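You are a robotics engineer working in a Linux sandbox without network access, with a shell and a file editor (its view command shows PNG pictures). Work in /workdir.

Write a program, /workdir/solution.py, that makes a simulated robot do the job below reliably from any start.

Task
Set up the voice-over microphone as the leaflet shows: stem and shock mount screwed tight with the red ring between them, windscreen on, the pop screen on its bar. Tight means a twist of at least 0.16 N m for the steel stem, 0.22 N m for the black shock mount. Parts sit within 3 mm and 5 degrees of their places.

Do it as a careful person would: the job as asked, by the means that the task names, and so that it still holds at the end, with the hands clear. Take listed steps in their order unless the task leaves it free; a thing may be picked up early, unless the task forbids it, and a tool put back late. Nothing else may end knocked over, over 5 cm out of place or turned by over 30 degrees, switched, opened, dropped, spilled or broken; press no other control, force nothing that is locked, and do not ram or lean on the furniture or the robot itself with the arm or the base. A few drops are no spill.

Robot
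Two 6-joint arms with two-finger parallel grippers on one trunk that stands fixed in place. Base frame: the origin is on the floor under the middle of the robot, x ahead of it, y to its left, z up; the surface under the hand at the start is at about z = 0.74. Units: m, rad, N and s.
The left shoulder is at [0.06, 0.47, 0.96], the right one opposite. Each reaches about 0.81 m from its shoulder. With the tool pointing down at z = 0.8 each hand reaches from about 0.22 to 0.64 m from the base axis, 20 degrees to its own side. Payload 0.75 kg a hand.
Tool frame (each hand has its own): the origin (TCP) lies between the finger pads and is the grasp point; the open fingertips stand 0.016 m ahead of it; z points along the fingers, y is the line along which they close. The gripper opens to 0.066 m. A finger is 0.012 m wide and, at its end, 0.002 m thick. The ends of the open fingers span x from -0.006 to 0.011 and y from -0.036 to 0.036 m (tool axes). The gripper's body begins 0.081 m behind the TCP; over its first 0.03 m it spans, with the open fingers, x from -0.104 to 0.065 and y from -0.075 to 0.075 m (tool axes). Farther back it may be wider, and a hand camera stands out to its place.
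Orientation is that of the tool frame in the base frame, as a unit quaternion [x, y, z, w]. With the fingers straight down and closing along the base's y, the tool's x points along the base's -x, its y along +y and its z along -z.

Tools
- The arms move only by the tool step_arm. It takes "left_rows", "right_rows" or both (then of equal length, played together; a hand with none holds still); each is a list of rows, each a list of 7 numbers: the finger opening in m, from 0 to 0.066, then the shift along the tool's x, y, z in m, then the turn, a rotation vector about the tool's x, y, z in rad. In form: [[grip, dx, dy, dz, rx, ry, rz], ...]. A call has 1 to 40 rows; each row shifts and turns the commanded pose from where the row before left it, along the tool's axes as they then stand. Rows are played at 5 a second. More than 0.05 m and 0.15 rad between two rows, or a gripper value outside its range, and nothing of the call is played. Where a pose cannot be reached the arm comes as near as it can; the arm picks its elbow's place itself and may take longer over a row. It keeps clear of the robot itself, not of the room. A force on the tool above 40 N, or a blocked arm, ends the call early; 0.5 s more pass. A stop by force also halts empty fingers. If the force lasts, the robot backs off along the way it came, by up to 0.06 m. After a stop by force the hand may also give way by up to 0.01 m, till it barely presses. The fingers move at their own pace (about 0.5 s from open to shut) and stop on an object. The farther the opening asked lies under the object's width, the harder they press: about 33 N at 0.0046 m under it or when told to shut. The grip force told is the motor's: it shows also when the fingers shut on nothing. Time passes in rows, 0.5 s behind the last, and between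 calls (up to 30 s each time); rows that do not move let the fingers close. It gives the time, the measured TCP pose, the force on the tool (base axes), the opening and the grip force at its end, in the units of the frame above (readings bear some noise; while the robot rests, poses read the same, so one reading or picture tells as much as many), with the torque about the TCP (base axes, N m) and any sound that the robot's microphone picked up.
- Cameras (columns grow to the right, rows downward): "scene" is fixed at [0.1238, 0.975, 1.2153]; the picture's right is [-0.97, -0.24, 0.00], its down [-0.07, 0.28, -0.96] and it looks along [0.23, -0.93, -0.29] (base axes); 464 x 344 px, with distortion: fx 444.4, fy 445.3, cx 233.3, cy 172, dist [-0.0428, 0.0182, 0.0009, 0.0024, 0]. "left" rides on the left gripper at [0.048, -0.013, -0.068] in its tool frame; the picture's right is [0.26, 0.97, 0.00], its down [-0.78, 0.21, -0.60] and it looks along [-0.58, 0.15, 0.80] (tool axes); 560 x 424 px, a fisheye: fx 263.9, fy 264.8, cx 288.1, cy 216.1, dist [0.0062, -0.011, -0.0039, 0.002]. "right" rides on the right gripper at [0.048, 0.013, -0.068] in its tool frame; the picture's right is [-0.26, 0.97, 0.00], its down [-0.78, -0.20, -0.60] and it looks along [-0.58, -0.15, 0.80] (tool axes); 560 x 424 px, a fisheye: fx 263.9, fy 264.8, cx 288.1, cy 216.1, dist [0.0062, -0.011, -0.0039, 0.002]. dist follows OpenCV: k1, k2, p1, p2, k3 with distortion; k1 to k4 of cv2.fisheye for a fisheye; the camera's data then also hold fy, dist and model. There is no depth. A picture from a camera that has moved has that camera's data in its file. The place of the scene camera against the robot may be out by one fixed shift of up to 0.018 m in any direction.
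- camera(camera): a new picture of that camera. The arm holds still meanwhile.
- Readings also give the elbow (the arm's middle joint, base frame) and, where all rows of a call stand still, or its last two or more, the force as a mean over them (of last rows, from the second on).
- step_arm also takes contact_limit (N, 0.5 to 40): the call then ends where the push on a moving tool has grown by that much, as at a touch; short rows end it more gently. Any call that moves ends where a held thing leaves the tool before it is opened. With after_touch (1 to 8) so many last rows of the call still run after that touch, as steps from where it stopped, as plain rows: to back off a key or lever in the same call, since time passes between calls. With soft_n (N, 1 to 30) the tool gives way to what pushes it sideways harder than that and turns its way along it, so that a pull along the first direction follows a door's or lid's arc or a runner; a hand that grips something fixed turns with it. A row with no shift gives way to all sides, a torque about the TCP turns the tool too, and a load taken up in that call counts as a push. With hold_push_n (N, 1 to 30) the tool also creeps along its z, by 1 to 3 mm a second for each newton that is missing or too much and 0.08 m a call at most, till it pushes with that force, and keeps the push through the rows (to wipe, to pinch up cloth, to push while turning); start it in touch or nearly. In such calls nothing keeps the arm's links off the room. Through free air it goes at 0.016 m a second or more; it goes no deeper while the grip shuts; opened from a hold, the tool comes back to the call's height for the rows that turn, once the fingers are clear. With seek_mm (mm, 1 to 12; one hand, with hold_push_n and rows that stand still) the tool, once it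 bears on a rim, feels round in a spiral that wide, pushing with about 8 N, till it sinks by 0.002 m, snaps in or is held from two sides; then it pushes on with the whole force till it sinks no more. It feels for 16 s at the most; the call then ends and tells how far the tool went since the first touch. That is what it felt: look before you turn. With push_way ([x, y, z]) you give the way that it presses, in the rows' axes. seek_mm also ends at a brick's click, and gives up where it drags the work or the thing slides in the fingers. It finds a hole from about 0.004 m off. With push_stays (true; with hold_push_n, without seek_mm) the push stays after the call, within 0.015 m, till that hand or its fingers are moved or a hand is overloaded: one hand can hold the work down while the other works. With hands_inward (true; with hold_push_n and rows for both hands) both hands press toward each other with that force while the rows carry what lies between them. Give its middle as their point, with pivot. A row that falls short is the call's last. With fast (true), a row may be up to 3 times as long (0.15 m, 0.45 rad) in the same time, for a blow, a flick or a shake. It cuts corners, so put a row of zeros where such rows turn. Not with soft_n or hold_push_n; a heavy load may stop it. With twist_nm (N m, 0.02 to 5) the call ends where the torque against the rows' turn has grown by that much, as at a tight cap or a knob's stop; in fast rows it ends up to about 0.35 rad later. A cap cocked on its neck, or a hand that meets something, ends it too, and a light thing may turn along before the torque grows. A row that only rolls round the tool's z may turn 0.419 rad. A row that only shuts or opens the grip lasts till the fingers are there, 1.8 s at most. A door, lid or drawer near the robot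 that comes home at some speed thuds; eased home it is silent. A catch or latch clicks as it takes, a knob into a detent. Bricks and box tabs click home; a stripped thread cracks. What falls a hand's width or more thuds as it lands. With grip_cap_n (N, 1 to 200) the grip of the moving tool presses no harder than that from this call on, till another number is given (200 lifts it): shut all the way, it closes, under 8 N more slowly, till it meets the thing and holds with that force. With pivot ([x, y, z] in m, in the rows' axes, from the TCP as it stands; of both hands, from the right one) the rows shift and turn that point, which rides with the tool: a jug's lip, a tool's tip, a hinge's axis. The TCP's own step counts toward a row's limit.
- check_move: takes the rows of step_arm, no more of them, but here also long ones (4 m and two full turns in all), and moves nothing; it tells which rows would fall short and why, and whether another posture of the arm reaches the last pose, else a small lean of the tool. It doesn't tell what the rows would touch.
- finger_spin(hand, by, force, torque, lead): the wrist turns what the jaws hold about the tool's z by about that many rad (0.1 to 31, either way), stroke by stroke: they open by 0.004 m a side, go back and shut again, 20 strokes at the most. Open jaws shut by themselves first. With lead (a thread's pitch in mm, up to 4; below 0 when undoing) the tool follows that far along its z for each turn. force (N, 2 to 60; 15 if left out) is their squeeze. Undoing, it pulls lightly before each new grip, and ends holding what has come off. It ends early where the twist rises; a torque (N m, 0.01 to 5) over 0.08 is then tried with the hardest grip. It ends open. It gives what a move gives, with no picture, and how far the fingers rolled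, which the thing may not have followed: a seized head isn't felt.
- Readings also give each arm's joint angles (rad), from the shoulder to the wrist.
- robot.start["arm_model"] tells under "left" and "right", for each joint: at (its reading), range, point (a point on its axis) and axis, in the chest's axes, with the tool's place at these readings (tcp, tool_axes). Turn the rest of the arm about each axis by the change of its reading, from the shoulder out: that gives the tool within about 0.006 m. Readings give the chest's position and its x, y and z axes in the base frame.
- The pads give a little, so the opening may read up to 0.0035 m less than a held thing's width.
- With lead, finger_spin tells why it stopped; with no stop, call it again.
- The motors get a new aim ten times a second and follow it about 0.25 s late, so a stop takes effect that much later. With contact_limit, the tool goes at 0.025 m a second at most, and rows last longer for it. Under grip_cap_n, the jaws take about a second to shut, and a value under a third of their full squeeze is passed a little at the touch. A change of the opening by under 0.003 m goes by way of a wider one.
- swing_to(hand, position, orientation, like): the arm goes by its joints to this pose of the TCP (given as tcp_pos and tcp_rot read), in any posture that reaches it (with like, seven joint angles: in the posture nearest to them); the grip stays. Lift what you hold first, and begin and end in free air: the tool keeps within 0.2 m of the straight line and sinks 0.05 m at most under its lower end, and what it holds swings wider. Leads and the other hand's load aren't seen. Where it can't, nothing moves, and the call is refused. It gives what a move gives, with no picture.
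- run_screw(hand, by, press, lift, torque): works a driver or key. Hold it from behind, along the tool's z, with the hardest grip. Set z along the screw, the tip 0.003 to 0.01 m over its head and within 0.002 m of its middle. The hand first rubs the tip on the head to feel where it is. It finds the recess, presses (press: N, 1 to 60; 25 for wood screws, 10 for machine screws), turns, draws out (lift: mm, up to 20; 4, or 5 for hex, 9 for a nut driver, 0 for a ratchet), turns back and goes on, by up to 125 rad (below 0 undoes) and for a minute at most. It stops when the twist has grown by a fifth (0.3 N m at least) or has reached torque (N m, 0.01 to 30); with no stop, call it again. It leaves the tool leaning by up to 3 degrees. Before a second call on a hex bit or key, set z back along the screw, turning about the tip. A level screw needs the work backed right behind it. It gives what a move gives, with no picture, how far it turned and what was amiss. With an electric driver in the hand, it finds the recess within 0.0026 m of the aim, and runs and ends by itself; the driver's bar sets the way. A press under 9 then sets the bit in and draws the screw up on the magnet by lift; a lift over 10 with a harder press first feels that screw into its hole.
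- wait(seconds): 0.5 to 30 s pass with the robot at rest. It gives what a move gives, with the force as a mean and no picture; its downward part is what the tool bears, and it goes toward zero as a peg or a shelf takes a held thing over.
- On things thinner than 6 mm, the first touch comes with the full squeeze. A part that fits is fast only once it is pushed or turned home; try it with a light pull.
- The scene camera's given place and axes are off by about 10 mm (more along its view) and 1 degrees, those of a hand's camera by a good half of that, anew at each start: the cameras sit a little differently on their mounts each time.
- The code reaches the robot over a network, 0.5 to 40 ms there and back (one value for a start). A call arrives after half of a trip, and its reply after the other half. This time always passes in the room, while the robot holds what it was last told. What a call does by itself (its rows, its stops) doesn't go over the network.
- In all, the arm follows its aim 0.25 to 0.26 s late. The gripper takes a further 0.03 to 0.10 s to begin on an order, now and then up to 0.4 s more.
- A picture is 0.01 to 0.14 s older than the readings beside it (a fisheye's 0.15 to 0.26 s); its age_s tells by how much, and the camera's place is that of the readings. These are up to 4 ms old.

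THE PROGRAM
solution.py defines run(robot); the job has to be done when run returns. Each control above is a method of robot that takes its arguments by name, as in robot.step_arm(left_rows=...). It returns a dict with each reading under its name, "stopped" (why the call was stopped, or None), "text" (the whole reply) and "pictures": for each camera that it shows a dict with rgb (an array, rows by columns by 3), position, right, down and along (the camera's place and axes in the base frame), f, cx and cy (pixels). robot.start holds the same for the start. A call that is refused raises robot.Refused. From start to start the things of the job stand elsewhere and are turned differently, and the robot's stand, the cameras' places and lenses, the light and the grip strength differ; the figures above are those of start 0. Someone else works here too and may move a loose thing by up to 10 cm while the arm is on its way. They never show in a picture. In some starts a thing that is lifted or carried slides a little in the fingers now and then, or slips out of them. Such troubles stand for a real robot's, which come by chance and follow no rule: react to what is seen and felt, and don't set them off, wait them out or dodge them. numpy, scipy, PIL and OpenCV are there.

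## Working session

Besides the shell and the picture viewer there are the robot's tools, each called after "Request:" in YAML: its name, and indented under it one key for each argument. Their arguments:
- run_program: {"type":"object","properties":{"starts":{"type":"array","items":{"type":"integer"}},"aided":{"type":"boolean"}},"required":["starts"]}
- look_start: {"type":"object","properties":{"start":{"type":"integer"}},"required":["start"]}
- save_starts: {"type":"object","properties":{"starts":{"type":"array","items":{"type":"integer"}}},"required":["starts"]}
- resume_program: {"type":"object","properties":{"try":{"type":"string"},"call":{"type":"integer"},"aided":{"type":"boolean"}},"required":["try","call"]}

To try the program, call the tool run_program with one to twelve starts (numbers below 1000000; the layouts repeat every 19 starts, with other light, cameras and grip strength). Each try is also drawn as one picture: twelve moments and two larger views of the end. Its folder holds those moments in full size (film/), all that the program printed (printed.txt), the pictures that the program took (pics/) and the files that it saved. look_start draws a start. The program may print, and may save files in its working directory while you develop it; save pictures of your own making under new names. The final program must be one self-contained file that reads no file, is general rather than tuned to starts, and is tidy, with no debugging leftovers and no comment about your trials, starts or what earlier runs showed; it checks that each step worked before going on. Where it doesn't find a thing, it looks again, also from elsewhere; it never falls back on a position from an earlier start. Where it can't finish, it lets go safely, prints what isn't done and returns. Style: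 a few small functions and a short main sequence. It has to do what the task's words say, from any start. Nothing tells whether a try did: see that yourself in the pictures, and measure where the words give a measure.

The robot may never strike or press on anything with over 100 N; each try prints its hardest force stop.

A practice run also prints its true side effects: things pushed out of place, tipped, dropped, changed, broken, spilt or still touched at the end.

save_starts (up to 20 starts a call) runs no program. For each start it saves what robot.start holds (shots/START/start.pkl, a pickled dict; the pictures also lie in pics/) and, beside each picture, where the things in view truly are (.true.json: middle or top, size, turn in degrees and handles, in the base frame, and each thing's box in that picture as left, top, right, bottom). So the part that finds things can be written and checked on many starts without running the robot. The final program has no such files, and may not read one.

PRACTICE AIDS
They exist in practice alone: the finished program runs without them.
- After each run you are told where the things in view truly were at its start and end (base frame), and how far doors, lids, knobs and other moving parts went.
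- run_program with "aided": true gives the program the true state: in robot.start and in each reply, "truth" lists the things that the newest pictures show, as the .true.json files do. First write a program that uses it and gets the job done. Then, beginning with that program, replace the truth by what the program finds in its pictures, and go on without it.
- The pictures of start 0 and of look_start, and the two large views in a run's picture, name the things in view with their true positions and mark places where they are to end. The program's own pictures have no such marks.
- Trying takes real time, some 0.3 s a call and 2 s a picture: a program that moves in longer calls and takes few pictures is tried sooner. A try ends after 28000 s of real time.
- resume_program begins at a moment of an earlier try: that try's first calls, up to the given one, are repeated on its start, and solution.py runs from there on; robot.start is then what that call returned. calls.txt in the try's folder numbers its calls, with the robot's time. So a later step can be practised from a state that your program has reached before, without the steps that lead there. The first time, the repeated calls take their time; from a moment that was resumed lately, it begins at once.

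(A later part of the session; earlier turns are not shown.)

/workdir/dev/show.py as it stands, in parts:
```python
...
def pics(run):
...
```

Request:
run_program:
  starts: [300,301,302,303,304,305,306,307,308,309,314,333]

```text
start 300: the program ran to its end; ended at 991 s after 726 calls; force stops 0; side effects: none; picture: runs/029_start300/film.png
truly, at the start (base frame, m): red damper ring middle [0.295, 0.21, 0.755], turned -90.0 degrees; silver microphone middle [0.425, -0.095, 0.814], turned -90.0 degrees; blue windscreen middle [0.418, -0.166, 0.778], turned -117.0 degrees; flat steel bar middle [0.295, -0.09, 0.824], turned -90.0 degrees; round pop screen middle [0.305, -0.165, 0.806], turned -90.0 degrees; steel stem middle [0.296, 0.146, 0.789], turned 22.0 degrees; black shock mount middle [0.41, 0.17, 0.77], turned -90.0 degrees; microphone foot middle [0.365, 0.02, 0.764], turned -90.0 degrees; microphone parts board middle [0.365, 0.02, 0.755], turned -90.0 degrees; microphone leaflet middle [0.639, -0.03, 0.873], turned -87.0 degrees
truly, at the end (base frame, m): red damper ring middle [0.396, 0.023, 0.835], turned -80.0 degrees; silver microphone middle [0.361, -0.012, 0.785], turned -9.0 degrees; blue windscreen middle [0.419, -0.166, 0.778], turned -117.0 degrees; flat steel bar middle [0.295, -0.09, 0.824], turned -90.0 degrees; round pop screen middle [0.306, -0.165, 0.806], turned -90.0 degrees; steel stem middle [0.396, 0.022, 0.81], turned -172.0 degrees; black shock mount middle [0.396, 0.022, 0.862], turned 57.0 degrees; silver sleeve middle [0.445, 0.595, 0.792], turned -90.0 degrees; black thumb nut middle [0.445, 0.535, 0.757], turned -90.0 degrees; silver sleeve middle [0.51, 0.595, 0.792], turned -90.0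 degrees; silver sleeve middle [0.445, 0.65, 0.792], turned -90.0 degrees; black thumb nut middle [0.505, 0.535, 0.757], turned -90.0 degrees; silver sleeve middle [0.51, 0.65, 0.792], turned -90.0 degrees; black thumb nut middle [0.565, 0.535, 0.757], turned -90.0 degrees; white dust filter middle [0.625, 0.585, 0.802], turned -90.0 degrees; black thumb nut middle [0.625, 0.535, 0.757], turned -90.0 degrees
The stem is fitted.
The ring is fitted.
The shock mount is fitted.
Trouble: the microphone is not seen on its seat.
Trouble: no hand can get at the microphone.
Trouble: no hand can get at the microphone.
Trouble: no hand can get at the microphone.
Trouble: no hand can get at the microphone.
Trouble: no hand can get at the microphone.
Giving up: the microphone could not be fitted.
Not done: microphone, windscreen, bar, pop screen.

start 301: the program ran to its end; ended at 985 s after 825 calls; force stops 0; side effects: none; picture: runs/029_start301/film.png
truly, at the start (base frame, m): red damper ring middle [0.395, 0.16, 0.755], turned -90.0 degrees; silver microphone middle [0.525, -0.145, 0.814], turned -90.0 degrees; blue windscreen middle [0.513, -0.206, 0.778], turned 170.0 degrees; flat steel bar middle [0.395, -0.14, 0.824], turned -90.0 degrees; round pop screen middle [0.405, -0.215, 0.806], turned -90.0 degrees; steel stem middle [0.395, 0.08, 0.789], turned -90.0 degrees; black shock mount middle [0.51, 0.12, 0.77], turned -90.0 degrees; microphone foot middle [0.465, -0.03, 0.764], turned -90.0 degrees; microphone parts board middle [0.465, -0.03, 0.755], turned -90.0 degrees; microphone leaflet middle [0.716, -0.073, 0.873], turned -87.0 degrees
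truly, at the end (base frame, m): red damper ring middle [0.496, -0.031, 0.835], turned -60.0 degrees; silver microphone middle [0.496, -0.031, 0.926], turned -91.0 degrees; blue windscreen middle [0.496, -0.032, 0.984], turned 124.0 degrees; flat steel bar middle [0.423, -0.03, 0.83], turned -91.0 degrees; round pop screen middle [0.424, -0.03, 0.944], turned -91.0 degrees; steel stem middle [0.496, -0.031, 0.81], turned 89.0 degrees; black shock mount middle [0.496, -0.031, 0.862], turned 84.0 degrees; black thumb nut middle [0.545, 0.485, 0.757], turned -90.0 degrees; silver sleeve middle [0.545, 0.6, 0.792], turned -90.0 degrees; silver sleeve middle [0.61, 0.545, 0.792], turned -90.0 degrees; black thumb nut middle [0.605, 0.485, 0.757], turned -90.0 degrees; silver sleeve middle [0.61, 0.6, 0.792], turned -90.0 degrees
The stem is fitted.
The ring is fitted.
The shock mount is fitted.
The microphone is fitted.
The windscreen is fitted.
The bar is fitted.
The pop screen is fitted.
The microphone is set up.

start 302: the program ran to its end; ended at 987 s after 829 calls; force stops 0; side effects: none; picture: runs/029_start302/film.png
truly, at the start (base frame, m): red damper ring middle [0.395, 0.16, 0.755], turned -90.0 degrees; silver microphone middle [0.525, -0.145, 0.814], turned -90.0 degrees; blue windscreen middle [0.497, -0.236, 0.778], turned 45.0 degrees; flat steel bar middle [0.395, -0.14, 0.824], turned -90.0 degrees; round pop screen middle [0.405, -0.215, 0.806], turned -90.0 degrees; steel stem middle [0.408, 0.07, 0.789], turned -148.0 degrees; black shock mount middle [0.51, 0.12, 0.77], turned -90.0 degrees; microphone foot middle [0.465, -0.03, 0.764], turned -90.0 degrees; microphone parts board middle [0.465, -0.03, 0.755],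 turned -90.0 degrees
truly, at the end (base frame, m): red damper ring middle [0.495, -0.031, 0.835], turned -61.0 degrees; silver microphone middle [0.495, -0.031, 0.926], turned -106.0 degrees; blue windscreen middle [0.496, -0.031, 0.984], turned -3.0 degrees; flat steel bar middle [0.423, -0.03, 0.83], turned -91.0 degrees; round pop screen middle [0.423, -0.03, 0.944], turned -91.0 degrees; steel stem middle [0.495, -0.031, 0.81], turned 31.0 degrees; black shock mount middle [0.495, -0.031, 0.862], turned 84.0 degrees; silver sleeve middle [0.545, 0.545, 0.792], turned -90.0 degrees; silver sleeve middle [0.545, 0.6, 0.792], turned -90.0 degrees; silver sleeve middle [0.61, 0.545, 0.792], turned -90.0 degrees; black thumb nut middle [0.605, 0.485, 0.757], turned -90.0 degrees; silver sleeve middle [0.61, 0.6, 0.792], turned -90.0 degrees
The stem is fitted.
The ring is fitted.
The shock mount is fitted.
The microphone is fitted.
The windscreen is fitted.
The bar is fitted.
The pop screen is fitted.
The microphone is set up.

start 303: the program ran to its end; ended at 1119 s after 898 calls; force stops 0; side effects: none; picture: runs/029_start303/film.png
truly, at the start (base frame, m): red damper ring middle [0.457, 0.129, 0.755], turned -79.0 degrees; silver microphone middle [0.575, -0.145, 0.814], turned -90.0 degrees; blue windscreen middle [0.565, -0.225, 0.778], turned -90.0 degrees; flat steel bar middle [0.445, -0.14, 0.824], turned -90.0 degrees; round pop screen middle [0.455, -0.215, 0.806], turned -90.0 degrees; steel stem middle [0.445, 0.08, 0.789], turned -90.0 degrees; black shock mount middle [0.56, 0.12, 0.77], turned -90.0 degrees; microphone foot middle [0.515, -0.03, 0.764], turned -90.0 degrees; microphone parts board middle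 [0.515, -0.03, 0.755], turned -90.0 degrees
truly, at the end (base frame, m): red damper ring middle [0.543, -0.036, 0.835], turned -116.0 degrees; silver microphone middle [0.544, -0.036, 0.926], turned -104.0 degrees; blue windscreen middle [0.545, -0.035, 0.984], turned -131.0 degrees; flat steel bar middle [0.472, -0.032, 0.83], turned -93.0 degrees; round pop screen middle [0.472, -0.033, 0.944], turned -93.0 degrees; steel stem middle [0.544, -0.036, 0.81], turned 87.0 degrees; black shock mount middle [0.544, -0.036, 0.862], turned 83.0 degrees
The stem is fitted.
Trouble: the ring is no longer where it was.
The ring is fitted.
The shock mount is fitted.
The microphone is fitted.
The windscreen is fitted.
The bar is fitted.
Trouble: the pop screen is not seen on its seat.
The pop screen is fitted.
The microphone is set up.

start 304: the program ran to its end; ended at 2113 s after 1426 calls; force stops 0; side effects: none; picture: runs/029_start304/film.png
truly, at the start (base frame, m): red damper ring middle [0.41, 0.129, 0.755], turned 51.0 degrees; silver microphone middle [0.525, -0.195, 0.814], turned -90.0 degrees; blue windscreen middle [0.515, -0.275, 0.778], turned -90.0 degrees; flat steel bar middle [0.395, -0.19, 0.824], turned -90.0 degrees; round pop screen middle [0.405, -0.265, 0.806], turned -90.0 degrees; steel stem middle [0.395, 0.03, 0.789], turned -90.0 degrees; black shock mount middle [0.51, 0.07, 0.77], turned -90.0 degrees; microphone foot middle [0.465, -0.08, 0.764], turned -90.0 degrees; microphone parts board middle [0.465, -0.08, 0.755], turned -90.0 degrees; microphone leaflet middle [0.724, -0.161, 0.873], turned -92.0 degrees
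truly, at the end (base frame, m): red damper ring middle [0.495, -0.084, 0.835], turned 49.0 degrees; silver microphone middle [0.495, -0.084, 0.926], turned -91.0 degrees; blue windscreen middle [0.496, -0.083, 0.984], turned -121.0 degrees; flat steel bar middle [0.423, -0.077, 0.83], turned -96.0 degrees; round pop screen middle [0.423, -0.077, 0.944], turned -96.0 degrees; steel stem middle [0.495, -0.084, 0.81], turned 84.0 degrees; black shock mount middle [0.495, -0.084, 0.862], turned 103.0 degrees; silver sleeve middle [0.545, 0.495, 0.792], turned -90.0 degrees; silver sleeve middle [0.545, 0.55, 0.792], turned -90.0 degrees; black thumb nut middle [0.545, 0.435, 0.757], turned -90.0 degrees; silver sleeve middle [0.61, 0.495, 0.792], turned -90.0 degrees; silver sleeve middle [0.61, 0.55, 0.792], turned -90.0 degrees; black thumb nut middle [0.665, 0.435, 0.757], turned -90.0 degrees
Trouble: the stem does not come tight.
Trouble: the stem does not come tight.
The stem is fitted.
The ring is fitted.
The shock mount is fitted.
The microphone is fitted.
The windscreen is fitted.
Trouble: the bar is not seen on its seat.
The bar is fitted.
The pop screen is fitted.
The microphone is set up.

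start 305: the program ran to its end; ended at 1029 s after 827 calls; force stops 0; side effects: none; picture: runs/029_start305/film.png
truly, at the start (base frame, m): red damper ring middle [0.282, 0.179, 0.755], turned 94.0 degrees; silver microphone middle [0.425, -0.095, 0.814], turned -90.0 degrees; blue windscreen middle [0.415, -0.175, 0.778], turned -90.0 degrees; flat steel bar middle [0.295, -0.09, 0.824], turned -90.0 degrees; round pop screen middle [0.305, -0.165, 0.806], turned -90.0 degrees; steel stem middle [0.295, 0.13, 0.789], turned -90.0 degrees; black shock mount middle [0.41, 0.17, 0.77], turned -90.0 degrees; microphone foot middle [0.365, 0.02, 0.764], turned -90.0 degrees; microphone parts board middle [0.365, 0.02, 0.755], turned -90.0 degrees; microphone leaflet middle [0.605, -0.043, 0.873], turned -89.0 degrees; black thumb nut middle [0.445, 0.535, 0.757], turned -90.0 degrees; black thumb nut middle [0.505, 0.535, 0.757], turned -90.0 degrees
truly, at the end (base frame, m): red damper ring middle [0.398, 0.019, 0.835], turned 94.0 degrees; silver microphone middle [0.398, 0.02, 0.926], turned -73.0 degrees; blue windscreen middle [0.399, 0.02, 0.984], turned -117.0 degrees; flat steel bar middle [0.326, 0.019, 0.83], turned -90.0 degrees; round pop screen middle [0.326, 0.019, 0.944], turned -90.0 degrees; steel stem middle [0.398, 0.02, 0.81], turned 75.0 degrees; black shock mount middle [0.398, 0.02, 0.862], turned 72.0 degrees; black thumb nut middle [0.565, 0.535, 0.757], turned -90.0 degrees; white dust filter middle [0.625, 0.585, 0.802], turned -90.0 degrees; black thumb nut middle [0.625, 0.535, 0.757], turned -90.0 degrees
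The stem is fitted.
The ring is fitted.
The shock mount is fitted.
The microphone is fitted.
The windscreen is fitted.
The bar is fitted.
Trouble: the pop screen is no longer where it was.
The pop screen is fitted.
The microphone is set up.

start 306: the program ran to its end; ended at 1045 s after 852 calls; force stops 0; side effects: none; picture: runs/029_start306/film.png
truly, at the start (base frame, m): red damper ring middle [0.295, 0.16, 0.755], turned -90.0 degrees; silver microphone middle [0.425, -0.145, 0.814], turned -90.0 degrees; blue windscreen middle [0.415, -0.225, 0.778], turned -90.0 degrees; flat steel bar middle [0.295, -0.14, 0.824], turned -90.0 degrees; round pop screen middle [0.305, -0.215, 0.806], turned -90.0 degrees; steel stem middle [0.295, 0.08, 0.789], turned -90.0 degrees; black shock mount middle [0.41, 0.12, 0.77], turned -90.0 degrees; microphone foot middle [0.365, -0.03, 0.764], turned -90.0 degrees; microphone parts board middle [0.365, -0.03, 0.755], turned -90.0 degrees; microphone leaflet middle [0.649, -0.093, 0.873], turned -92.0 degrees
truly, at the end (base frame, m): red damper ring middle [0.399, -0.028, 0.835], turned -58.0 degrees; silver microphone middle [0.398, -0.027, 0.926], turned -90.0 degrees; blue windscreen middle [0.398, -0.027, 0.984], turned -123.0 degrees; flat steel bar middle [0.326, -0.028, 0.83], turned -90.0 degrees; round pop screen middle [0.326, -0.028, 0.944], turned -90.0 degrees; steel stem middle [0.398, -0.028, 0.81], turned 90.0 degrees; black shock mount middle [0.398, -0.028, 0.862], turned 59.0 degrees; black thumb nut middle [0.565, 0.485, 0.757], turned -90.0 degrees
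The stem is fitted.
Trouble: the ring is no longer where it was.
The ring is fitted.
The shock mount is fitted.
The microphone is fitted.
The windscreen is fitted.
The bar is fitted.
The pop screen is fitted.
The microphone is set up.

start 307: the program ran to its end; ended at 936 s after 759 calls; force stops 0; side effects: none; picture: runs/029_start307/film.png
truly, at the start (base frame, m): red damper ring middle [0.34, 0.139, 0.755], turned 19.0 degrees; silver microphone middle [0.475, -0.145, 0.814], turned -90.0 degrees; blue windscreen middle [0.465, -0.225, 0.778], turned -90.0 degrees; flat steel bar middle [0.345, -0.14, 0.824], turned -90.0 degrees; round pop screen middle [0.355, -0.215, 0.806], turned -90.0 degrees; steel stem middle [0.345, 0.08, 0.789], turned -90.0 degrees; black shock mount middle [0.471, 0.108, 0.77], turned 6.0 degrees; microphone foot middle [0.415, -0.03, 0.764], turned -90.0 degrees; microphone parts board middle [0.415, -0.03, 0.755], turned -90.0 degrees; microphone leaflet middle [0.657, -0.077, 0.873], turned -90.0 degrees
truly, at the end (base frame, m): red damper ring middle [0.445, -0.032, 0.835], turned 0.0 degrees; silver microphone middle [0.445, -0.031, 0.926], turned -90.0 degrees; blue windscreen middle [0.445, -0.032, 0.984], turned -121.0 degrees; flat steel bar middle [0.372, -0.031, 0.83], turned -91.0 degrees; round pop screen middle [0.372, -0.03, 0.944], turned -91.0 degrees; steel stem middle [0.445, -0.031, 0.81], turned 74.0 degrees; black shock mount middle [0.445, -0.031, 0.862], turned 178.0 degrees
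The stem is fitted.
The ring is fitted.
The shock mount is fitted.
The microphone is fitted.
The windscreen is fitted.
The bar is fitted.
The pop screen is fitted.
The microphone is set up.

start 308: the program ran to its end; ended at 1023 s after 839 calls; force stops 0; side effects: none; picture: runs/029_start308/film.png
truly, at the start (base frame, m): red damper ring middle [0.445, 0.21, 0.755], turned -90.0 degrees; silver microphone middle [0.575, -0.095, 0.814], turned -90.0 degrees; blue windscreen middle [0.576, -0.168, 0.778], turned 74.0 degrees; flat steel bar middle [0.445, -0.09, 0.824], turned -90.0 degrees; round pop screen middle [0.455, -0.165, 0.806], turned -90.0 degrees; steel stem middle [0.445, 0.13, 0.789], turned -90.0 degrees; black shock mount middle [0.56, 0.17, 0.77], turned -90.0 degrees; microphone foot middle [0.515, 0.02, 0.764], turned -90.0 degrees; microphone parts board middle [0.515, 0.02, 0.755], turned -90.0 degrees
truly, at the end (base frame, m): red damper ring middle [0.547, 0.021, 0.835], turned -67.0 degrees; silver microphone middle [0.547, 0.021, 0.926], turned -106.0 degrees; blue windscreen middle [0.547, 0.022, 0.984], turned 46.0 degrees; flat steel bar middle [0.474, 0.021, 0.83], turned -91.0 degrees; round pop screen middle [0.474, 0.021, 0.944], turned -91.0 degrees; steel stem middle [0.546, 0.021, 0.81], turned 120.0 degrees; black shock mount middle [0.546, 0.021, 0.862], turned 101.0 degrees
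The stem is fitted.
The ring is fitted.
The shock mount is fitted.
The microphone is fitted.
The windscreen is fitted.
The bar is fitted.
The pop screen is fitted.
The microphone is set up.

start 309: the program ran to its end; ended at 977 s after 799 calls; force stops 0; side effects: none; picture: runs/029_start309/film.png
truly, at the start (base frame, m): red damper ring middle [0.412, 0.219, 0.755], turned -108.0 degrees; silver microphone middle [0.525, -0.095, 0.814], turned -90.0 degrees; blue windscreen middle [0.534, -0.172, 0.778], turned 38.0 degrees; flat steel bar middle [0.395, -0.09, 0.824], turned -90.0 degrees; round pop screen middle [0.405, -0.165, 0.806], turned -90.0 degrees; steel stem middle [0.395, 0.13, 0.789], turned -90.0 degrees; black shock mount middle [0.51, 0.17, 0.77], turned -90.0 degrees; microphone foot middle [0.465, 0.02, 0.764], turned -90.0 degrees; microphone parts board middle [0.465, 0.02, 0.755], turned -90.0 degrees
truly, at the end (base frame, m): red damper ring middle [0.497, 0.023, 0.835], turned -73.0 degrees; silver microphone middle [0.498, 0.023, 0.926], turned -120.0 degrees; blue windscreen middle [0.498, 0.023, 0.984], turned 39.0 degrees; flat steel bar middle [0.425, 0.021, 0.83], turned -89.0 degrees; round pop screen middle [0.425, 0.022, 0.944], turned -89.0 degrees; steel stem middle [0.497, 0.022, 0.81], turned 91.0 degrees; black shock mount middle [0.497, 0.022, 0.862], turned 85.0 degrees; black thumb nut middle [0.605, 0.535, 0.757], turned -90.0 degrees
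The stem is fitted.
The ring is fitted.
The shock mount is fitted.
The microphone is fitted.
The windscreen is fitted.
The bar is fitted.
The pop screen is fitted.
The microphone is set up.

start 314: the program ran to its end; ended at 921 s after 751 calls; force stops 0; side effects: none; picture: runs/029_start314/film.png
truly, at the start (base frame, m): red damper ring middle [0.445, 0.11, 0.755], turned -90.0 degrees; silver microphone middle [0.575, -0.195, 0.814], turned -90.0 degrees; blue windscreen middle [0.565, -0.275, 0.778], turned -90.0 degrees; flat steel bar middle [0.445, -0.19, 0.824], turned -90.0 degrees; round pop screen middle [0.455, -0.265, 0.806], turned -90.0 degrees; steel stem middle [0.445, 0.03, 0.789], turned -90.0 degrees; black shock mount middle [0.56, 0.07, 0.77], turned -90.0 degrees; microphone foot middle [0.515, -0.08, 0.764], turned -90.0 degrees; microphone parts board middle [0.515, -0.08, 0.755], turned -90.0 degrees; microphone leaflet middle [0.762, -0.15, 0.873], turned -86.0 degrees
truly, at the end (base frame, m): red damper ring middle [0.547, -0.079, 0.835], turned -112.0 degrees; silver microphone middle [0.546, -0.08, 0.926], turned -89.0 degrees; blue windscreen middle [0.547, -0.08, 0.984], turned -110.0 degrees; flat steel bar middle [0.474, -0.079, 0.83], turned -91.0 degrees; round pop screen middle [0.476, -0.079, 0.944], turned -91.0 degrees; steel stem middle [0.547, -0.08, 0.81], turned 89.0 degrees; black shock mount middle [0.547, -0.08, 0.862], turned 70.0 degrees; silver sleeve middle [0.595, 0.495, 0.792], turned -90.0 degrees; silver sleeve middle [0.595, 0.55, 0.792], turned -90.0 degrees; black thumb nut middle [0.595, 0.435, 0.757], turned -90.0 degrees; silver sleeve middle [0.66, 0.495,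 0.792], turned -90.0 degrees; silver sleeve middle [0.66, 0.55, 0.792], turned -90.0 degrees
The stem is fitted.
The ring is fitted.
The shock mount is fitted.
The microphone is fitted.
The windscreen is fitted.
The bar is fitted.
The pop screen is fitted.
The microphone is set up.

start 333: the program ran to its end; ended at 1228 s after 1017 calls; force stops 0; side effects: none; picture: runs/029_start333/film.png
truly, at the start (base frame, m): red damper ring middle [0.445, 0.11, 0.755], turned -90.0 degrees; silver microphone middle [0.575, -0.195, 0.814], turned -90.0 degrees; blue windscreen middle [0.565, -0.275, 0.778], turned -90.0 degrees; flat steel bar middle [0.445, -0.19, 0.824], turned -90.0 degrees; round pop screen middle [0.455, -0.265, 0.806], turned -90.0 degrees; steel stem middle [0.445, 0.03, 0.789], turned -90.0 degrees; black shock mount middle [0.56, 0.07, 0.77], turned -90.0 degrees; microphone foot middle [0.515, -0.08, 0.764], turned -90.0 degrees; microphone parts board middle [0.515, -0.08, 0.755], turned -90.0 degrees
truly, at the end (base frame, m): red damper ring middle [0.546, -0.08, 0.835], turned -121.0 degrees; silver microphone middle [0.546, -0.08, 0.926], turned -90.0 degrees; blue windscreen middle [0.547, -0.08, 0.984], turned -119.0 degrees; flat steel bar middle [0.474, -0.08, 0.83], turned -91.0 degrees; round pop screen middle [0.474, -0.08, 0.944], turned -91.0 degrees; steel stem middle [0.546, -0.08, 0.81], turned 89.0 degrees; black shock mount middle [0.546, -0.08, 0.862], turned 70.0 degrees; silver sleeve middle [0.595, 0.495, 0.792], turned -90.0 degrees; silver sleeve middle [0.595, 0.55, 0.792], turned -90.0 degrees; black thumb nut middle [0.595, 0.435, 0.757], turned -90.0 degrees; silver sleeve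 middle [0.66, 0.495, 0.792], turned -90.0 degrees; silver sleeve middle [0.66, 0.55, 0.792], turned -90.0 degrees; black thumb nut middle [0.655, 0.435, 0.757], turned -90.0 degrees
The stem is fitted.
The ring is fitted.
Trouble: the shock mount does not go into its seat.
The shock mount is fitted.
The microphone is fitted.
The windscreen is fitted.
The bar is fitted.
The pop screen is fitted.
The microphone is set up.
```

View /workdir/runs/029_start300/film.png

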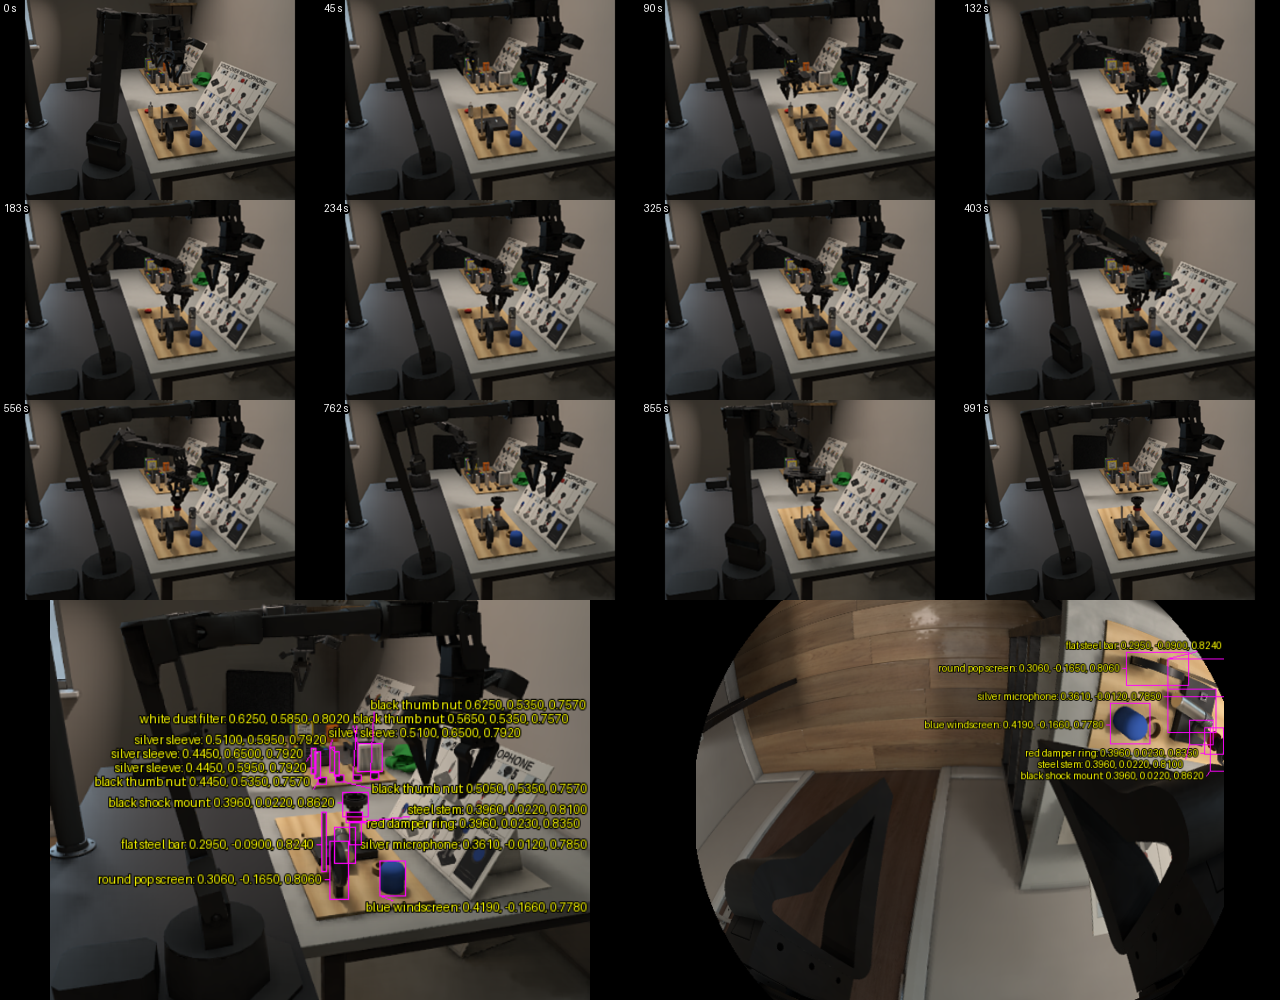

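```bash
cd /workdir; ls runs/029_start300 runs/029_start300/pics | head -20; head -c 1200 runs/029_start300/calls.txt; cat dev/show.py; cat dev/hooks.py | head -120
```

```text
runs/029_start300:
calls.txt
film
film.png
pics
printed.txt
solution.py

runs/029_start300/pics:
000_left.json
000_left.png
000_right.json
000_right.png
000_scene.json
000_scene.png
007_left.json
007_left.png
010_left.json
010_left.png
013_left.json
1 1.7 s swing_to
2 3.3 s swing_to
3 6.9 s step_arm
4 7.8 s step_arm
5 8.8 s wait
6 8.8 s camera
7 10.6 s step_arm
8 11.6 s wait
9 11.6 s camera
10 14.3 s wait
11 14.3 s camera
12 18.4 s step_arm
13 21.1 s step_arm
14 22.1 s step_arm
15 23.1 s wait
16 23.1 s camera
17 24.0 s step_arm
18 25.1 s wait
19 25.1 s camera
20 27.7 s wait
21 27.7 s camera
22 31.2 s step_arm
23 35.0 s step_arm
24 36.1 s wait
25 36.1 s camera
26 39.0 s step_arm
27 40.0 s wait
28 40.0 s camera
29 44.7 s step_arm
30 45.7 s wait
31 45.7 s camera
32 49.2 s step_arm
33 53.4 s step_arm
34 54.4 s wait
35 54.4 s camera
36 56.3 s step_arm
37 57.3 s wait
38 57.3 s camera
39 61.4 s step_arm
40 62.4 s wait
41 62.4 s camera
42 84.3 s step_arm
43 88.6 s step_arm
44 89.6 s wait
45 89.6 s camera
46 91.3 s step_arm
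47 92.3 s wait
48 92.3 s camera
49 94.3 s step_arm
50 95.3 s wait
51 95.3 s camera
52 96.3 s step_arm
53 98.7 s step_arm
54 101.8 s step_arm
55 106.5 s step_arm
56 107.5 s wait
57 107.5 s camera
58 108.6 s wait
59 108.6 s camera
60 111.2 s step_arm
61 112.9 s step_arm
62 114.7 s step_arm
63 115.8 s step_arm
64 116.7 s step_arm
65 117.6 s step_arm
66 118.8 s step_arm
67 119.8 s wait
68 119.8 s camera
69 120.9 s wait
import sys,pickle,numpy as np,cv2,glob,json,os
def rundir(run):
    a=str(run).split('_'); return sorted(glob.glob(f'/workdir/runs/{int(a[0]):03d}_start'+(a[1] if len(a)>1 else '*')))[0]
def pics(run):
    out=[]
    for f in sorted(glob.glob(rundir(run)+'/pics/*.png'),key=lambda f:(int(os.path.basename(f).split('_')[0]),f)):
        n=os.path.basename(f)[:-4]
        if n.startswith('000'): continue
        p=json.load(open(f[:-4]+'.json')); p={k:(np.array(v) if isinstance(v,list) else v) for k,v in p.items()}
        p['rgb']=cv2.imread(f)[:,:,::-1].copy()
        out.append((n,n.split('_')[1],p))
    return out
def mosaic(ims,n):
    h=max(i.shape[0] for i in ims); w=max(i.shape[1] for i in ims)
    ims=[np.pad(i,((0,h-i.shape[0]),(0,w-i.shape[1]),(0,0))) for i in ims]
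    while len(ims)%n: ims.append(ims[0]*0)
    return np.vstack([np.hstack(ims[i:i+n]) for i in range(0,len(ims),n)])
def gam(im,g=0.7): return (255*(im/255.)**g).astype(np.uint8)
if __name__=='__main__':
    P=pics(sys.argv[1]); idx=eval(sys.argv[2]) if len(sys.argv)>2 and sys.argv[2]!='-' else range(len(P)); n=int(sys.argv[3]) if len(sys.argv)>3 else 3; sc=float(sys.argv[4]) if len(sys.argv)>4 else 1
    ims=[]
    for i in idx:
        t,c,p=P[i]; im=gam(p['rgb'][:,:,::-1])
        if c!='scene': im=im[::-1,::-1]
        im=cv2.resize(im,None,fx=sc,fy=sc,interpolation=cv2.INTER_CUBIC if sc>1 else cv2.INTER_AREA)
        cv2.putText(im,f'{i} {t}',(5,16),0,0.5,(0,255,255),1); ims.append(im)
    cv2.imwrite('/workdir/pics/v.png',mosaic(ims,n))

# ---- dev hooks
import pickle as _pk, traceback as _tb, sys as _sys, time as _time
np.set_printoptions(linewidth=200, suppress=True)
_LOG = {'calls': [], 'fits': [], 'cases': [], 'npic': 0}
_OUT = open('dbg.txt', 'w')
def dbg(*a):
    print(f"[{len(_LOG['calls'])} p{_LOG['npic']-1} {_LOG.get('t', 0):.0f}s]", *a, file=_OUT, flush=True)
class _Proxy:
    def __init__(s, r): s._r = r; s.start = r.start; s.Refused = r.Refused
    def __getattr__(s, n):
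        def f(**kw):
            r = getattr(s._r, n)(**kw)
            _LOG['npic'] += len(r.get('pictures', {})); _LOG['t'] = r.get('time_s', _LOG.get('t', 0))
            _LOG['calls'].append((n, kw, {k: v for k, v in r.items() if k != 'pictures'}))
            TRUE.update({t['name']: t for t in r.get('truth', [])})
            extra = [l for l in r['text'].split('\n') if not l.startswith(('time_s', 'left_', 'right_', 'chest', 'taken', 'stops so far')) and 'joints allow' not in l]
            if extra: dbg('  <<', n, ' | '.join(extra)[:400])
            return r
        return f
_fit0 = Fit.__init__
def _fit(self, sights, spread):
    _fit0(self, sights, spread)
    if _sys._getframe(2).f_code.co_name == 'locate': return
    fr = _sys._getframe(1); tag = fr.f_code.co_name + ':' + getattr(fr.f_locals.get('part'), 'name', '')
    for view, edges, guess in sights:
        T = guess @ self.change
        _LOG['fits'].append(dict(pic=getattr(view, 'idx', -1), tag=tag, T=T, E=edges(inv(T)[:3, 3]).astype(np.float32), guess=guess, spread=spread, share=self.share, free=np.packbits(view.free)))
    dbg(f'  fit {tag} share {self.share:.2f} n {self.count} m {self.merit:.2f} |u| {length(self.u):.1f} d', (spread @ self.u * 1e3).round(1))
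Fit.__init__ = _fit
_view0 = View.__init__
def _view(self, *a):
    _view0(self, *a); self.idx = _LOG['npic'] - 1
View.__init__ = _view
def mm(T): return np.r_[(T[:3, 3] * 1e3).round(2), np.degrees(untwist(T)[3:]).round(2)]
_run0 = run
def run(robot):
    try:
        _run0(_Proxy(robot))
    except BaseException:
        dbg(_tb.format_exc()); raise
    finally:
        dbg('cpu', _time.process_time()); _pk.dump(_LOG, open('log.pkl', 'wb'))
def case(bench, hand, views):
    _LOG['cases'].append(dict(views=[(v.idx, v.camera, np.packbits(v.free)) for v in views], tool=hand.tool, hold=hand.hold, name=hand.load.name, side=hand.side,
                              places=[p.place for p in bench.parts], truth=truth(None, hand.load.name), foot=truth(None, 'foot')))
```

```bash
cd /workdir/dev; python3 - <<'E'
from show import *
P=pics('29_300'); T={l.split()[0]:l.split()[1] for l in open('../runs/029_start300/calls.txt')}
print(' '.join(f"{i}:{p[0][:5]}" for i,p in enumerate(P) if 70<i<115))
print([ (l.split()[0],l.split()[1]) for l in open('../runs/029_start300/calls.txt') if 'camera' in l][75:105])
E
```

```text
71:656_l 72:659_l 73:663_l 74:667_r 75:670_r 76:673_r 77:682_l 78:685_l 79:688_l 80:692_r 81:695_r 82:698_r 83:707_l 84:710_l 85:713_l 86:717_r 87:720_r 88:723_r 89:732_l 90:735_l 91:738_l 92:742_r 93:745_r 94:748_r 95:757_l 96:760_l 97:763_l 98:767_r 99:770_r 100:773_r
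[('622', '774.7'), ('625', '781.5'), ('633', '823.4'), ('636', '826.5'), ('639', '833.0'), ('643', '842.2'), ('646', '845.8'), ('649', '851.2'), ('657', '865.9'), ('660', '869.9'), ('663', '876.4'), ('667', '885.0'), ('670', '888.8'), ('673', '894.5'), ('681', '908.8'), ('684', '912.4'), ('687', '918.8'), ('691', '927.5'), ('694', '931.2'), ('697', '936.9'), ('705', '952.1'), ('708', '955.7'), ('711', '962.0'), ('715', '970.9'), ('718', '975.1'), ('721', '981.0')]
```

```bash
cd /workdir/dev; python3 - <<'E'
from show import *
P=pics('29_300')
print(' '.join(f"{i}:{p[0][:5]}" for i,p in enumerate(P) if 0<=i<72))
print([ (l.split()[0],l.split()[1]) for l in open('../runs/029_start300/calls.txt') if 'camera' in l][55:75])
E
python3 show.py 29_300 "range(48,60)" 4 0.6
```

```text
0:007_l 1:010_l 2:013_l 3:019_r 4:022_r 5:025_r 6:030_l 7:033_l 8:037_l 9:042_r 10:045_r 11:049_r 12:055_l 13:058_l 14:062_l 15:070_l 16:072_r 17:082_l 18:085_r 19:090_l 20:092_r 21:097_l 22:152_l 23:160_l 24:168_l 25:176_l 26:184_l 27:192_l 28:240_l 29:289_l 30:316_l 31:328_l 32:333_l 33:336_l 34:339_l 35:346_l 36:348_r 37:359_l 38:361_r 39:368_l 40:370_r 41:374_l 42:377_l 43:381_l 44:387_l 45:389_r 46:395_l 47:397_r 48:403_l 49:405_r 50:409_l 51:460_l 52:467_l 53:475_l 54:482_l 55:490_l 56:497_l 57:505_l 58:552_l 59:584_l 60:592_l 61:597_r 62:600_r 63:603_r 64:607_r 65:613_l 66:615_r 67:629_l 68:631_r 69:641_l 70:643_r 71:656_l
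[('448', '563.3'), ('455', '576.7'), ('462', '590.0'), ('508', '627.9'), ('539', '655.1'), ('547', '664.5'), ('552', '677.5'), ('555', '680.2'), ('558', '683.3'), ('561', '687.3'), ('567', '699.4'), ('569', '700.6'), ('583', '717.0'), ('585', '718.1'), ('594', '729.5'), ('596', '730.6'), ('609', '753.6'), ('612', '756.8'), ('615', '763.0'), ('619', '771.5')]
```

View /workdir/pics/v.png

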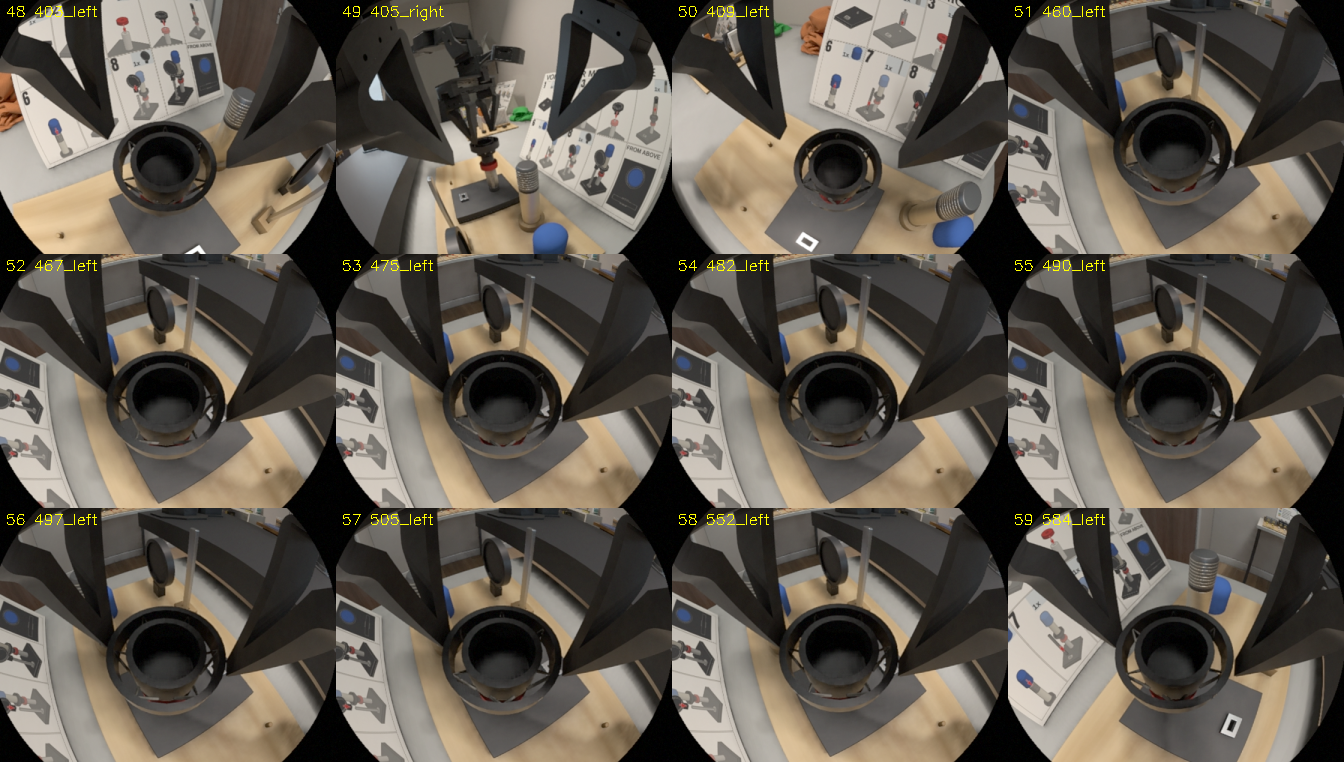

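```bash
cd /workdir/dev; python3 show.py 29_300 "[63,64,65,66,67,68,69,70]" 4 0.75; sed -n 558,600p ../runs/029_start300/calls.txt | awk '{printf "%s:%s:%s ",$1,$2,substr($4,1,4)}'
```

```text
558:683.3:came 559:686.3:step 560:687.3:wait 561:687.3:came 562:688.3:step 563:690.7:step 564:693.7:step 565:698.4:step 566:699.4:wait 567:699.4:came 568:700.6:wait 569:700.6:came 570:703.8:step 571:705.5:step 572:707.4:step 573:708.3:step 574:709.3:step 575:710.2:step 576:711.1:step 577:712.0:step 578:713.0:step 579:713.9:step 580:714.8:step 581:716.0:step 582:717.0:wait 583:717.0:came 584:718.1:wait 585:718.1:came 586:721.2:step 587:722.3:step 588:723.4:step 589:724.4:step 590:725.1:step 591:726.9:step 592:728.5:step 593:729.5:wait 594:729.5:came 595:730.6:wait 596:730.6:came 597:731.5:step 598:732.2:step 599:733.7:step 600:734.5:step 
```

View /workdir/pics/v.png

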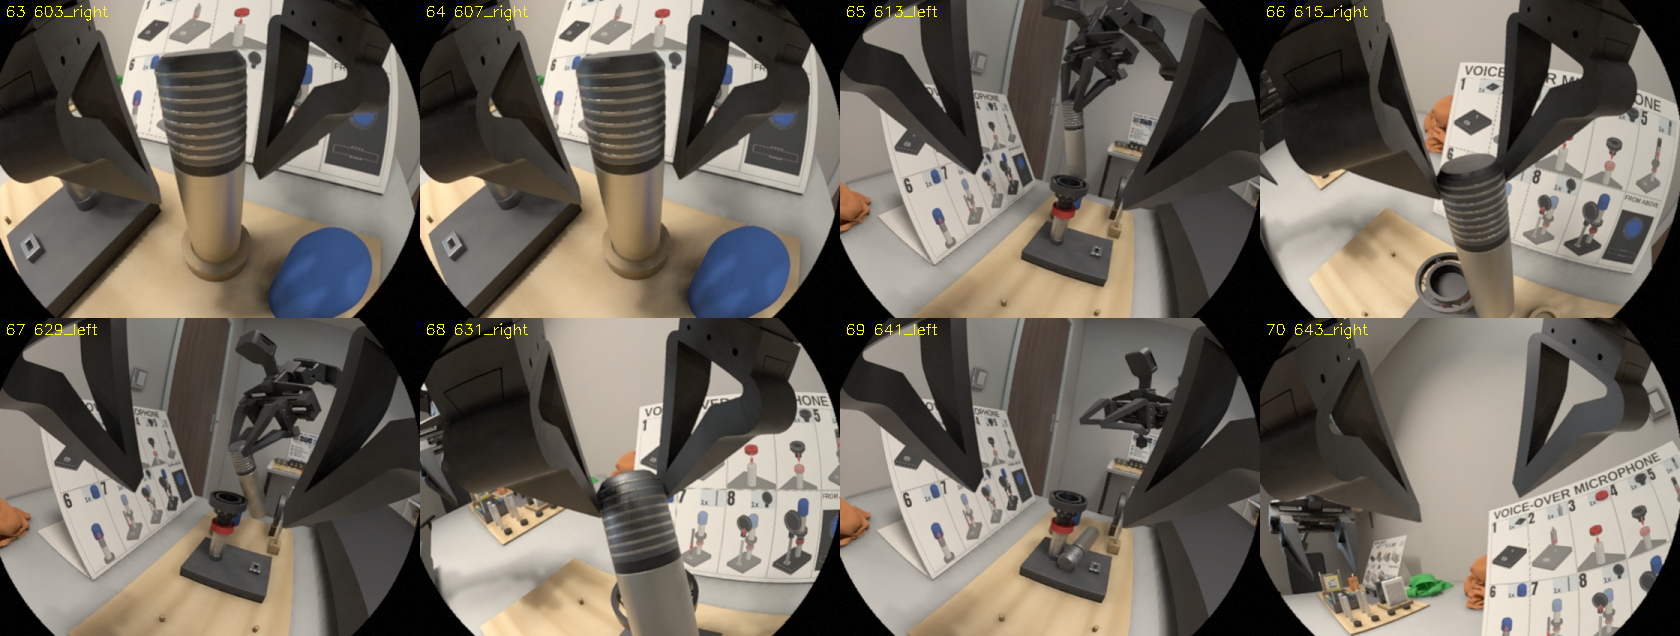

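```bash
cd /workdir/dev; cat common.py; cat shares.py; python3 shares.py 28 | cut -c1-250 | head -50; grep -h " fed" ../runs/028_start248/dbg.txt | cut -c1-250
```

```text
TRUE = {}
def truth(H, name):
    t = [t for n, t in TRUE.items() if n.endswith(name)]
    return [(np.round((np.array(t['centre']) - TRUE['microphone foot']['centre'])[:2] * 1e3).astype(int).tolist(), t['yaw'], t['tilt'], np.round((np.array(t['foot_top_z']) - .749) * 1e3).astype(int).tolist()) for t in t]
def st(H, tag, part):
    r = H.reply; P = H.tool @ H.hold if H.load is part else part.place
    dbg(part.name, tag, mm(P), 'F', r[H.side + '_force'], r[H.side + '_wrist_torque'], 'w', H.width, r[H.side + '_grasp_force'], truth(H, part.name), ('hold', mm(H.hold).round(1).tolist()) if H.load else '')
import glob,re,sys,collections
D=collections.defaultdict(list)
for d in sorted(sum([glob.glob(f'/workdir/runs/{int(a):03d}_*') for a in sys.argv[1:]],[])):
    S=[]; pic=None
    for l in open(d+'/dbg.txt'):
        if m:=re.search(r"p(\d+) .*fit fit:([a-z ]+) share ([\d.]+)",l):
            if m[1]!=pic:
                if len(S)==1: D[name,'confirm'].append((S[0],d[-3:]+'p'+pic))
                S=[]
            pic,name=m[1],m[2]; S.append(float(m[3]))
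        if (m:=re.search(r"\] ([a-z ]+) (over|fed|gap) ",l)) and S: D[m[1],m[2]].append((max(S),d[-3:]+'p'+pic)); S=[]
for k in sorted(D): v=sorted(D[k]); print(k,len(v),'med',v[len(v)//2][0],' '.join(f'{a}@{b}' for a,b in v[:5]))
('bar', 'confirm') 49 med 0.9 0.58@252p94 0.7@255p83 0.72@252p93 0.74@255p81 0.74@255p82
('bar', 'fed') 13 med 0.94 0.91@254p99 0.92@250p93 0.92@255p88 0.93@251p117 0.93@257p104
('bar', 'gap') 13 med 0.9 0.79@253p93 0.79@254p101 0.84@256p101 0.85@259p94 0.89@250p95
('bar', 'over') 15 med 0.93 0.84@255p86 0.88@252p96 0.89@259p88 0.91@254p97 0.92@248p94
('microphone', 'confirm') 43 med 0.94 0.76@255p63 0.77@254p66 0.79@250p67 0.81@256p77 0.84@248p64
('microphone', 'fed') 12 med 0.99 0.91@254p73 0.96@255p67 0.97@257p85 0.98@248p69 0.98@253p72
('microphone', 'gap') 12 med 0.95 0.86@254p75 0.91@248p71 0.92@253p74 0.94@249p70 0.94@250p75
('microphone', 'over') 12 med 0.97 0.91@248p67 0.94@253p70 0.95@251p89 0.97@249p66 0.97@250p71
('pop screen', 'confirm') 52 med 0.96 0.8@250p98 0.82@250p99 0.86@251p122 0.88@254p104 0.9@250p97
('pop screen', 'fed') 12 med 0.93 0.83@250p103 0.86@255p99 0.88@258p114 0.9@259p101 0.92@254p110
('pop screen', 'gap') 13 med 0.92 0.7@248p108 0.82@250p105 0.89@259p103 0.9@249p100 0.9@254p112
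('pop screen', 'over') 13 med 0.93 0.85@250p101 0.88@259p99 0.9@255p97 0.92@248p104 0.92@256p108
('ring', 'confirm') 43 med 0.99 0.72@250p35 0.88@252p39 0.89@252p40 0.93@256p41 0.95@254p37
('ring', 'fed') 12 med 0.93 0.86@254p41 0.86@258p40 0.87@256p45 0.88@252p44 0.89@251p48
('ring', 'gap') 12 med 0.99 0.96@248p41 0.96@254p43 0.97@249p40 0.98@251p50 0.98@255p40
('ring', 'over') 12 med 0.98 0.9@251p46 0.9@258p38 0.91@256p43 0.92@252p42 0.94@248p37
('shock mount', 'confirm') 42 med 0.95 0.9@251p53 0.91@255p43 0.92@254p45 0.92@256p50 0.93@248p43
('shock mount', 'fed') 12 med 0.91 0.77@250p50 0.84@249p47 0.88@254p51 0.89@256p55 0.89@258p49
('shock mount', 'gap') 180 med 0.94 0.8@250p52 0.85@250p64 0.85@254p53 0.86@251p83 0.87@250p56
('shock mount', 'over') 12 med 0.92 0.83@250p48 0.84@254p49 0.87@249p45 0.89@255p45 0.91@251p56
('stem', 'confirm') 44 med 0.89 0.74@256p13 0.76@256p12 0.78@252p12 0.78@254p15 0.79@254p13
('stem', 'fed') 12 med 0.89 0.78@255p18 0.81@248p18 0.81@258p19 0.82@254p19 0.88@250p18
('stem', 'gap') 176 med 0.85 0.68@255p30 0.71@249p21 0.71@250p21 0.71@254p21 0.71@255p24
('stem', 'over') 12 med 0.93 0.84@254p17 0.87@251p17 0.88@255p16 0.92@248p16 0.92@257p16
('windscreen', 'confirm') 48 med 0.95 0.26@248p74 0.27@254p76 0.83@250p77 0.83@253p76 0.86@254p84
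('windscreen', 'fed') 12 med 0.99 0.83@256p90 0.96@258p80 0.98@250p83 0.98@254p89 0.98@255p76
('windscreen', 'gap') 12 med 0.97 0.91@248p89 0.91@254p91 0.94@250p85 0.95@253p84 0.95@256p92
('windscreen', 'over') 12 med 0.94 0.89@259p79 0.9@256p88 0.91@248p85 0.93@253p80 0.94@254p87
[70 p18 122s] stem fed [30.44 -0.11 24.47 -0.59 -0.85  0.14] F [-1.9, 3.8, 11.0] [0.32, 0.3, 0.0] w 0.0241 33.1 [([30, 0], -89.0, 0, [24, 105])] ('hold', [0.4, 0.4, 43.2, 89.6, 153.7, 0.9])
[367 p39 425s] ring fed [30.52 -0.78 80.15 -0.12  0.03 -0.08] F [-3.5, 4.1, 9.7] [-0.1, -0.06, -0.02] w 0.0347 32.2 [([30, 1], 96.0, 0, [80, 92])] ('hold', [6.8, 0.2, 21.4, -85.3, -147.9, 7.5])
[404 p49 471s] shock mount fed [30.34 -0.02 96.25 -0.07  0.11 -0.06] F [0.8, 0.3, 13.9] [0.32, 0.1, 0.0] w 0.0535 32.8 [([30, 1], -90.0, 0, [96, 138])] ('hold', [9.1, 0.0, 25.2, -64.9, -157.1, 6.0])
[625 p69 733s] microphone fed [ 31.1    0.95 113.08   0.36  -0.28  -0.01] F [-1.6, -1.5, 7.9] [-0.33, 0.08, 0.01] w 0.031 33.0 [([31, 2], -90.0, 1, [112, 242])] ('hold', [28.7, -1.2, 77.6, 61.5, -149.2, -12.2])
[700 p87 842s] windscreen fed [ 31.1    1.1  207.23   1.03  -0.76   0.13] F [3.7, 4.9, 11.6] [-0.37, 0.17, 0.05] w 0.0467 32.3 [([31, 2], -118.0, 2, [205, 265])] ('hold', [15.9, 0.1, 30.7, 77.6, -133.7, -19.1])
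[741 p96 894s] bar fed [-42.31   0.02   3.55  -0.04   0.91   0.45] F [-0.7, 2.1, 6.3] [-0.32, 0.16, -0.16] w 0.0108 32.9 [([-42, -1], -89.0, 0, [6, 156])] ('hold', [69.0, -0.1, 90.0, 0.1, -139.6, 0.1])
[788 p106 956s] pop screen fed [-41.47   2.77 138.36   0.56   0.08   0.01] F [1.6, 0.8, 7.0] [-0.01, 0.11, 0.19] w 0.0153 32.8 [([-41, 1], -88.0, 1, [137, 253])] ('hold', [18.9, 0.2, 21.6, 97.5, -96.8, -45.5])
```

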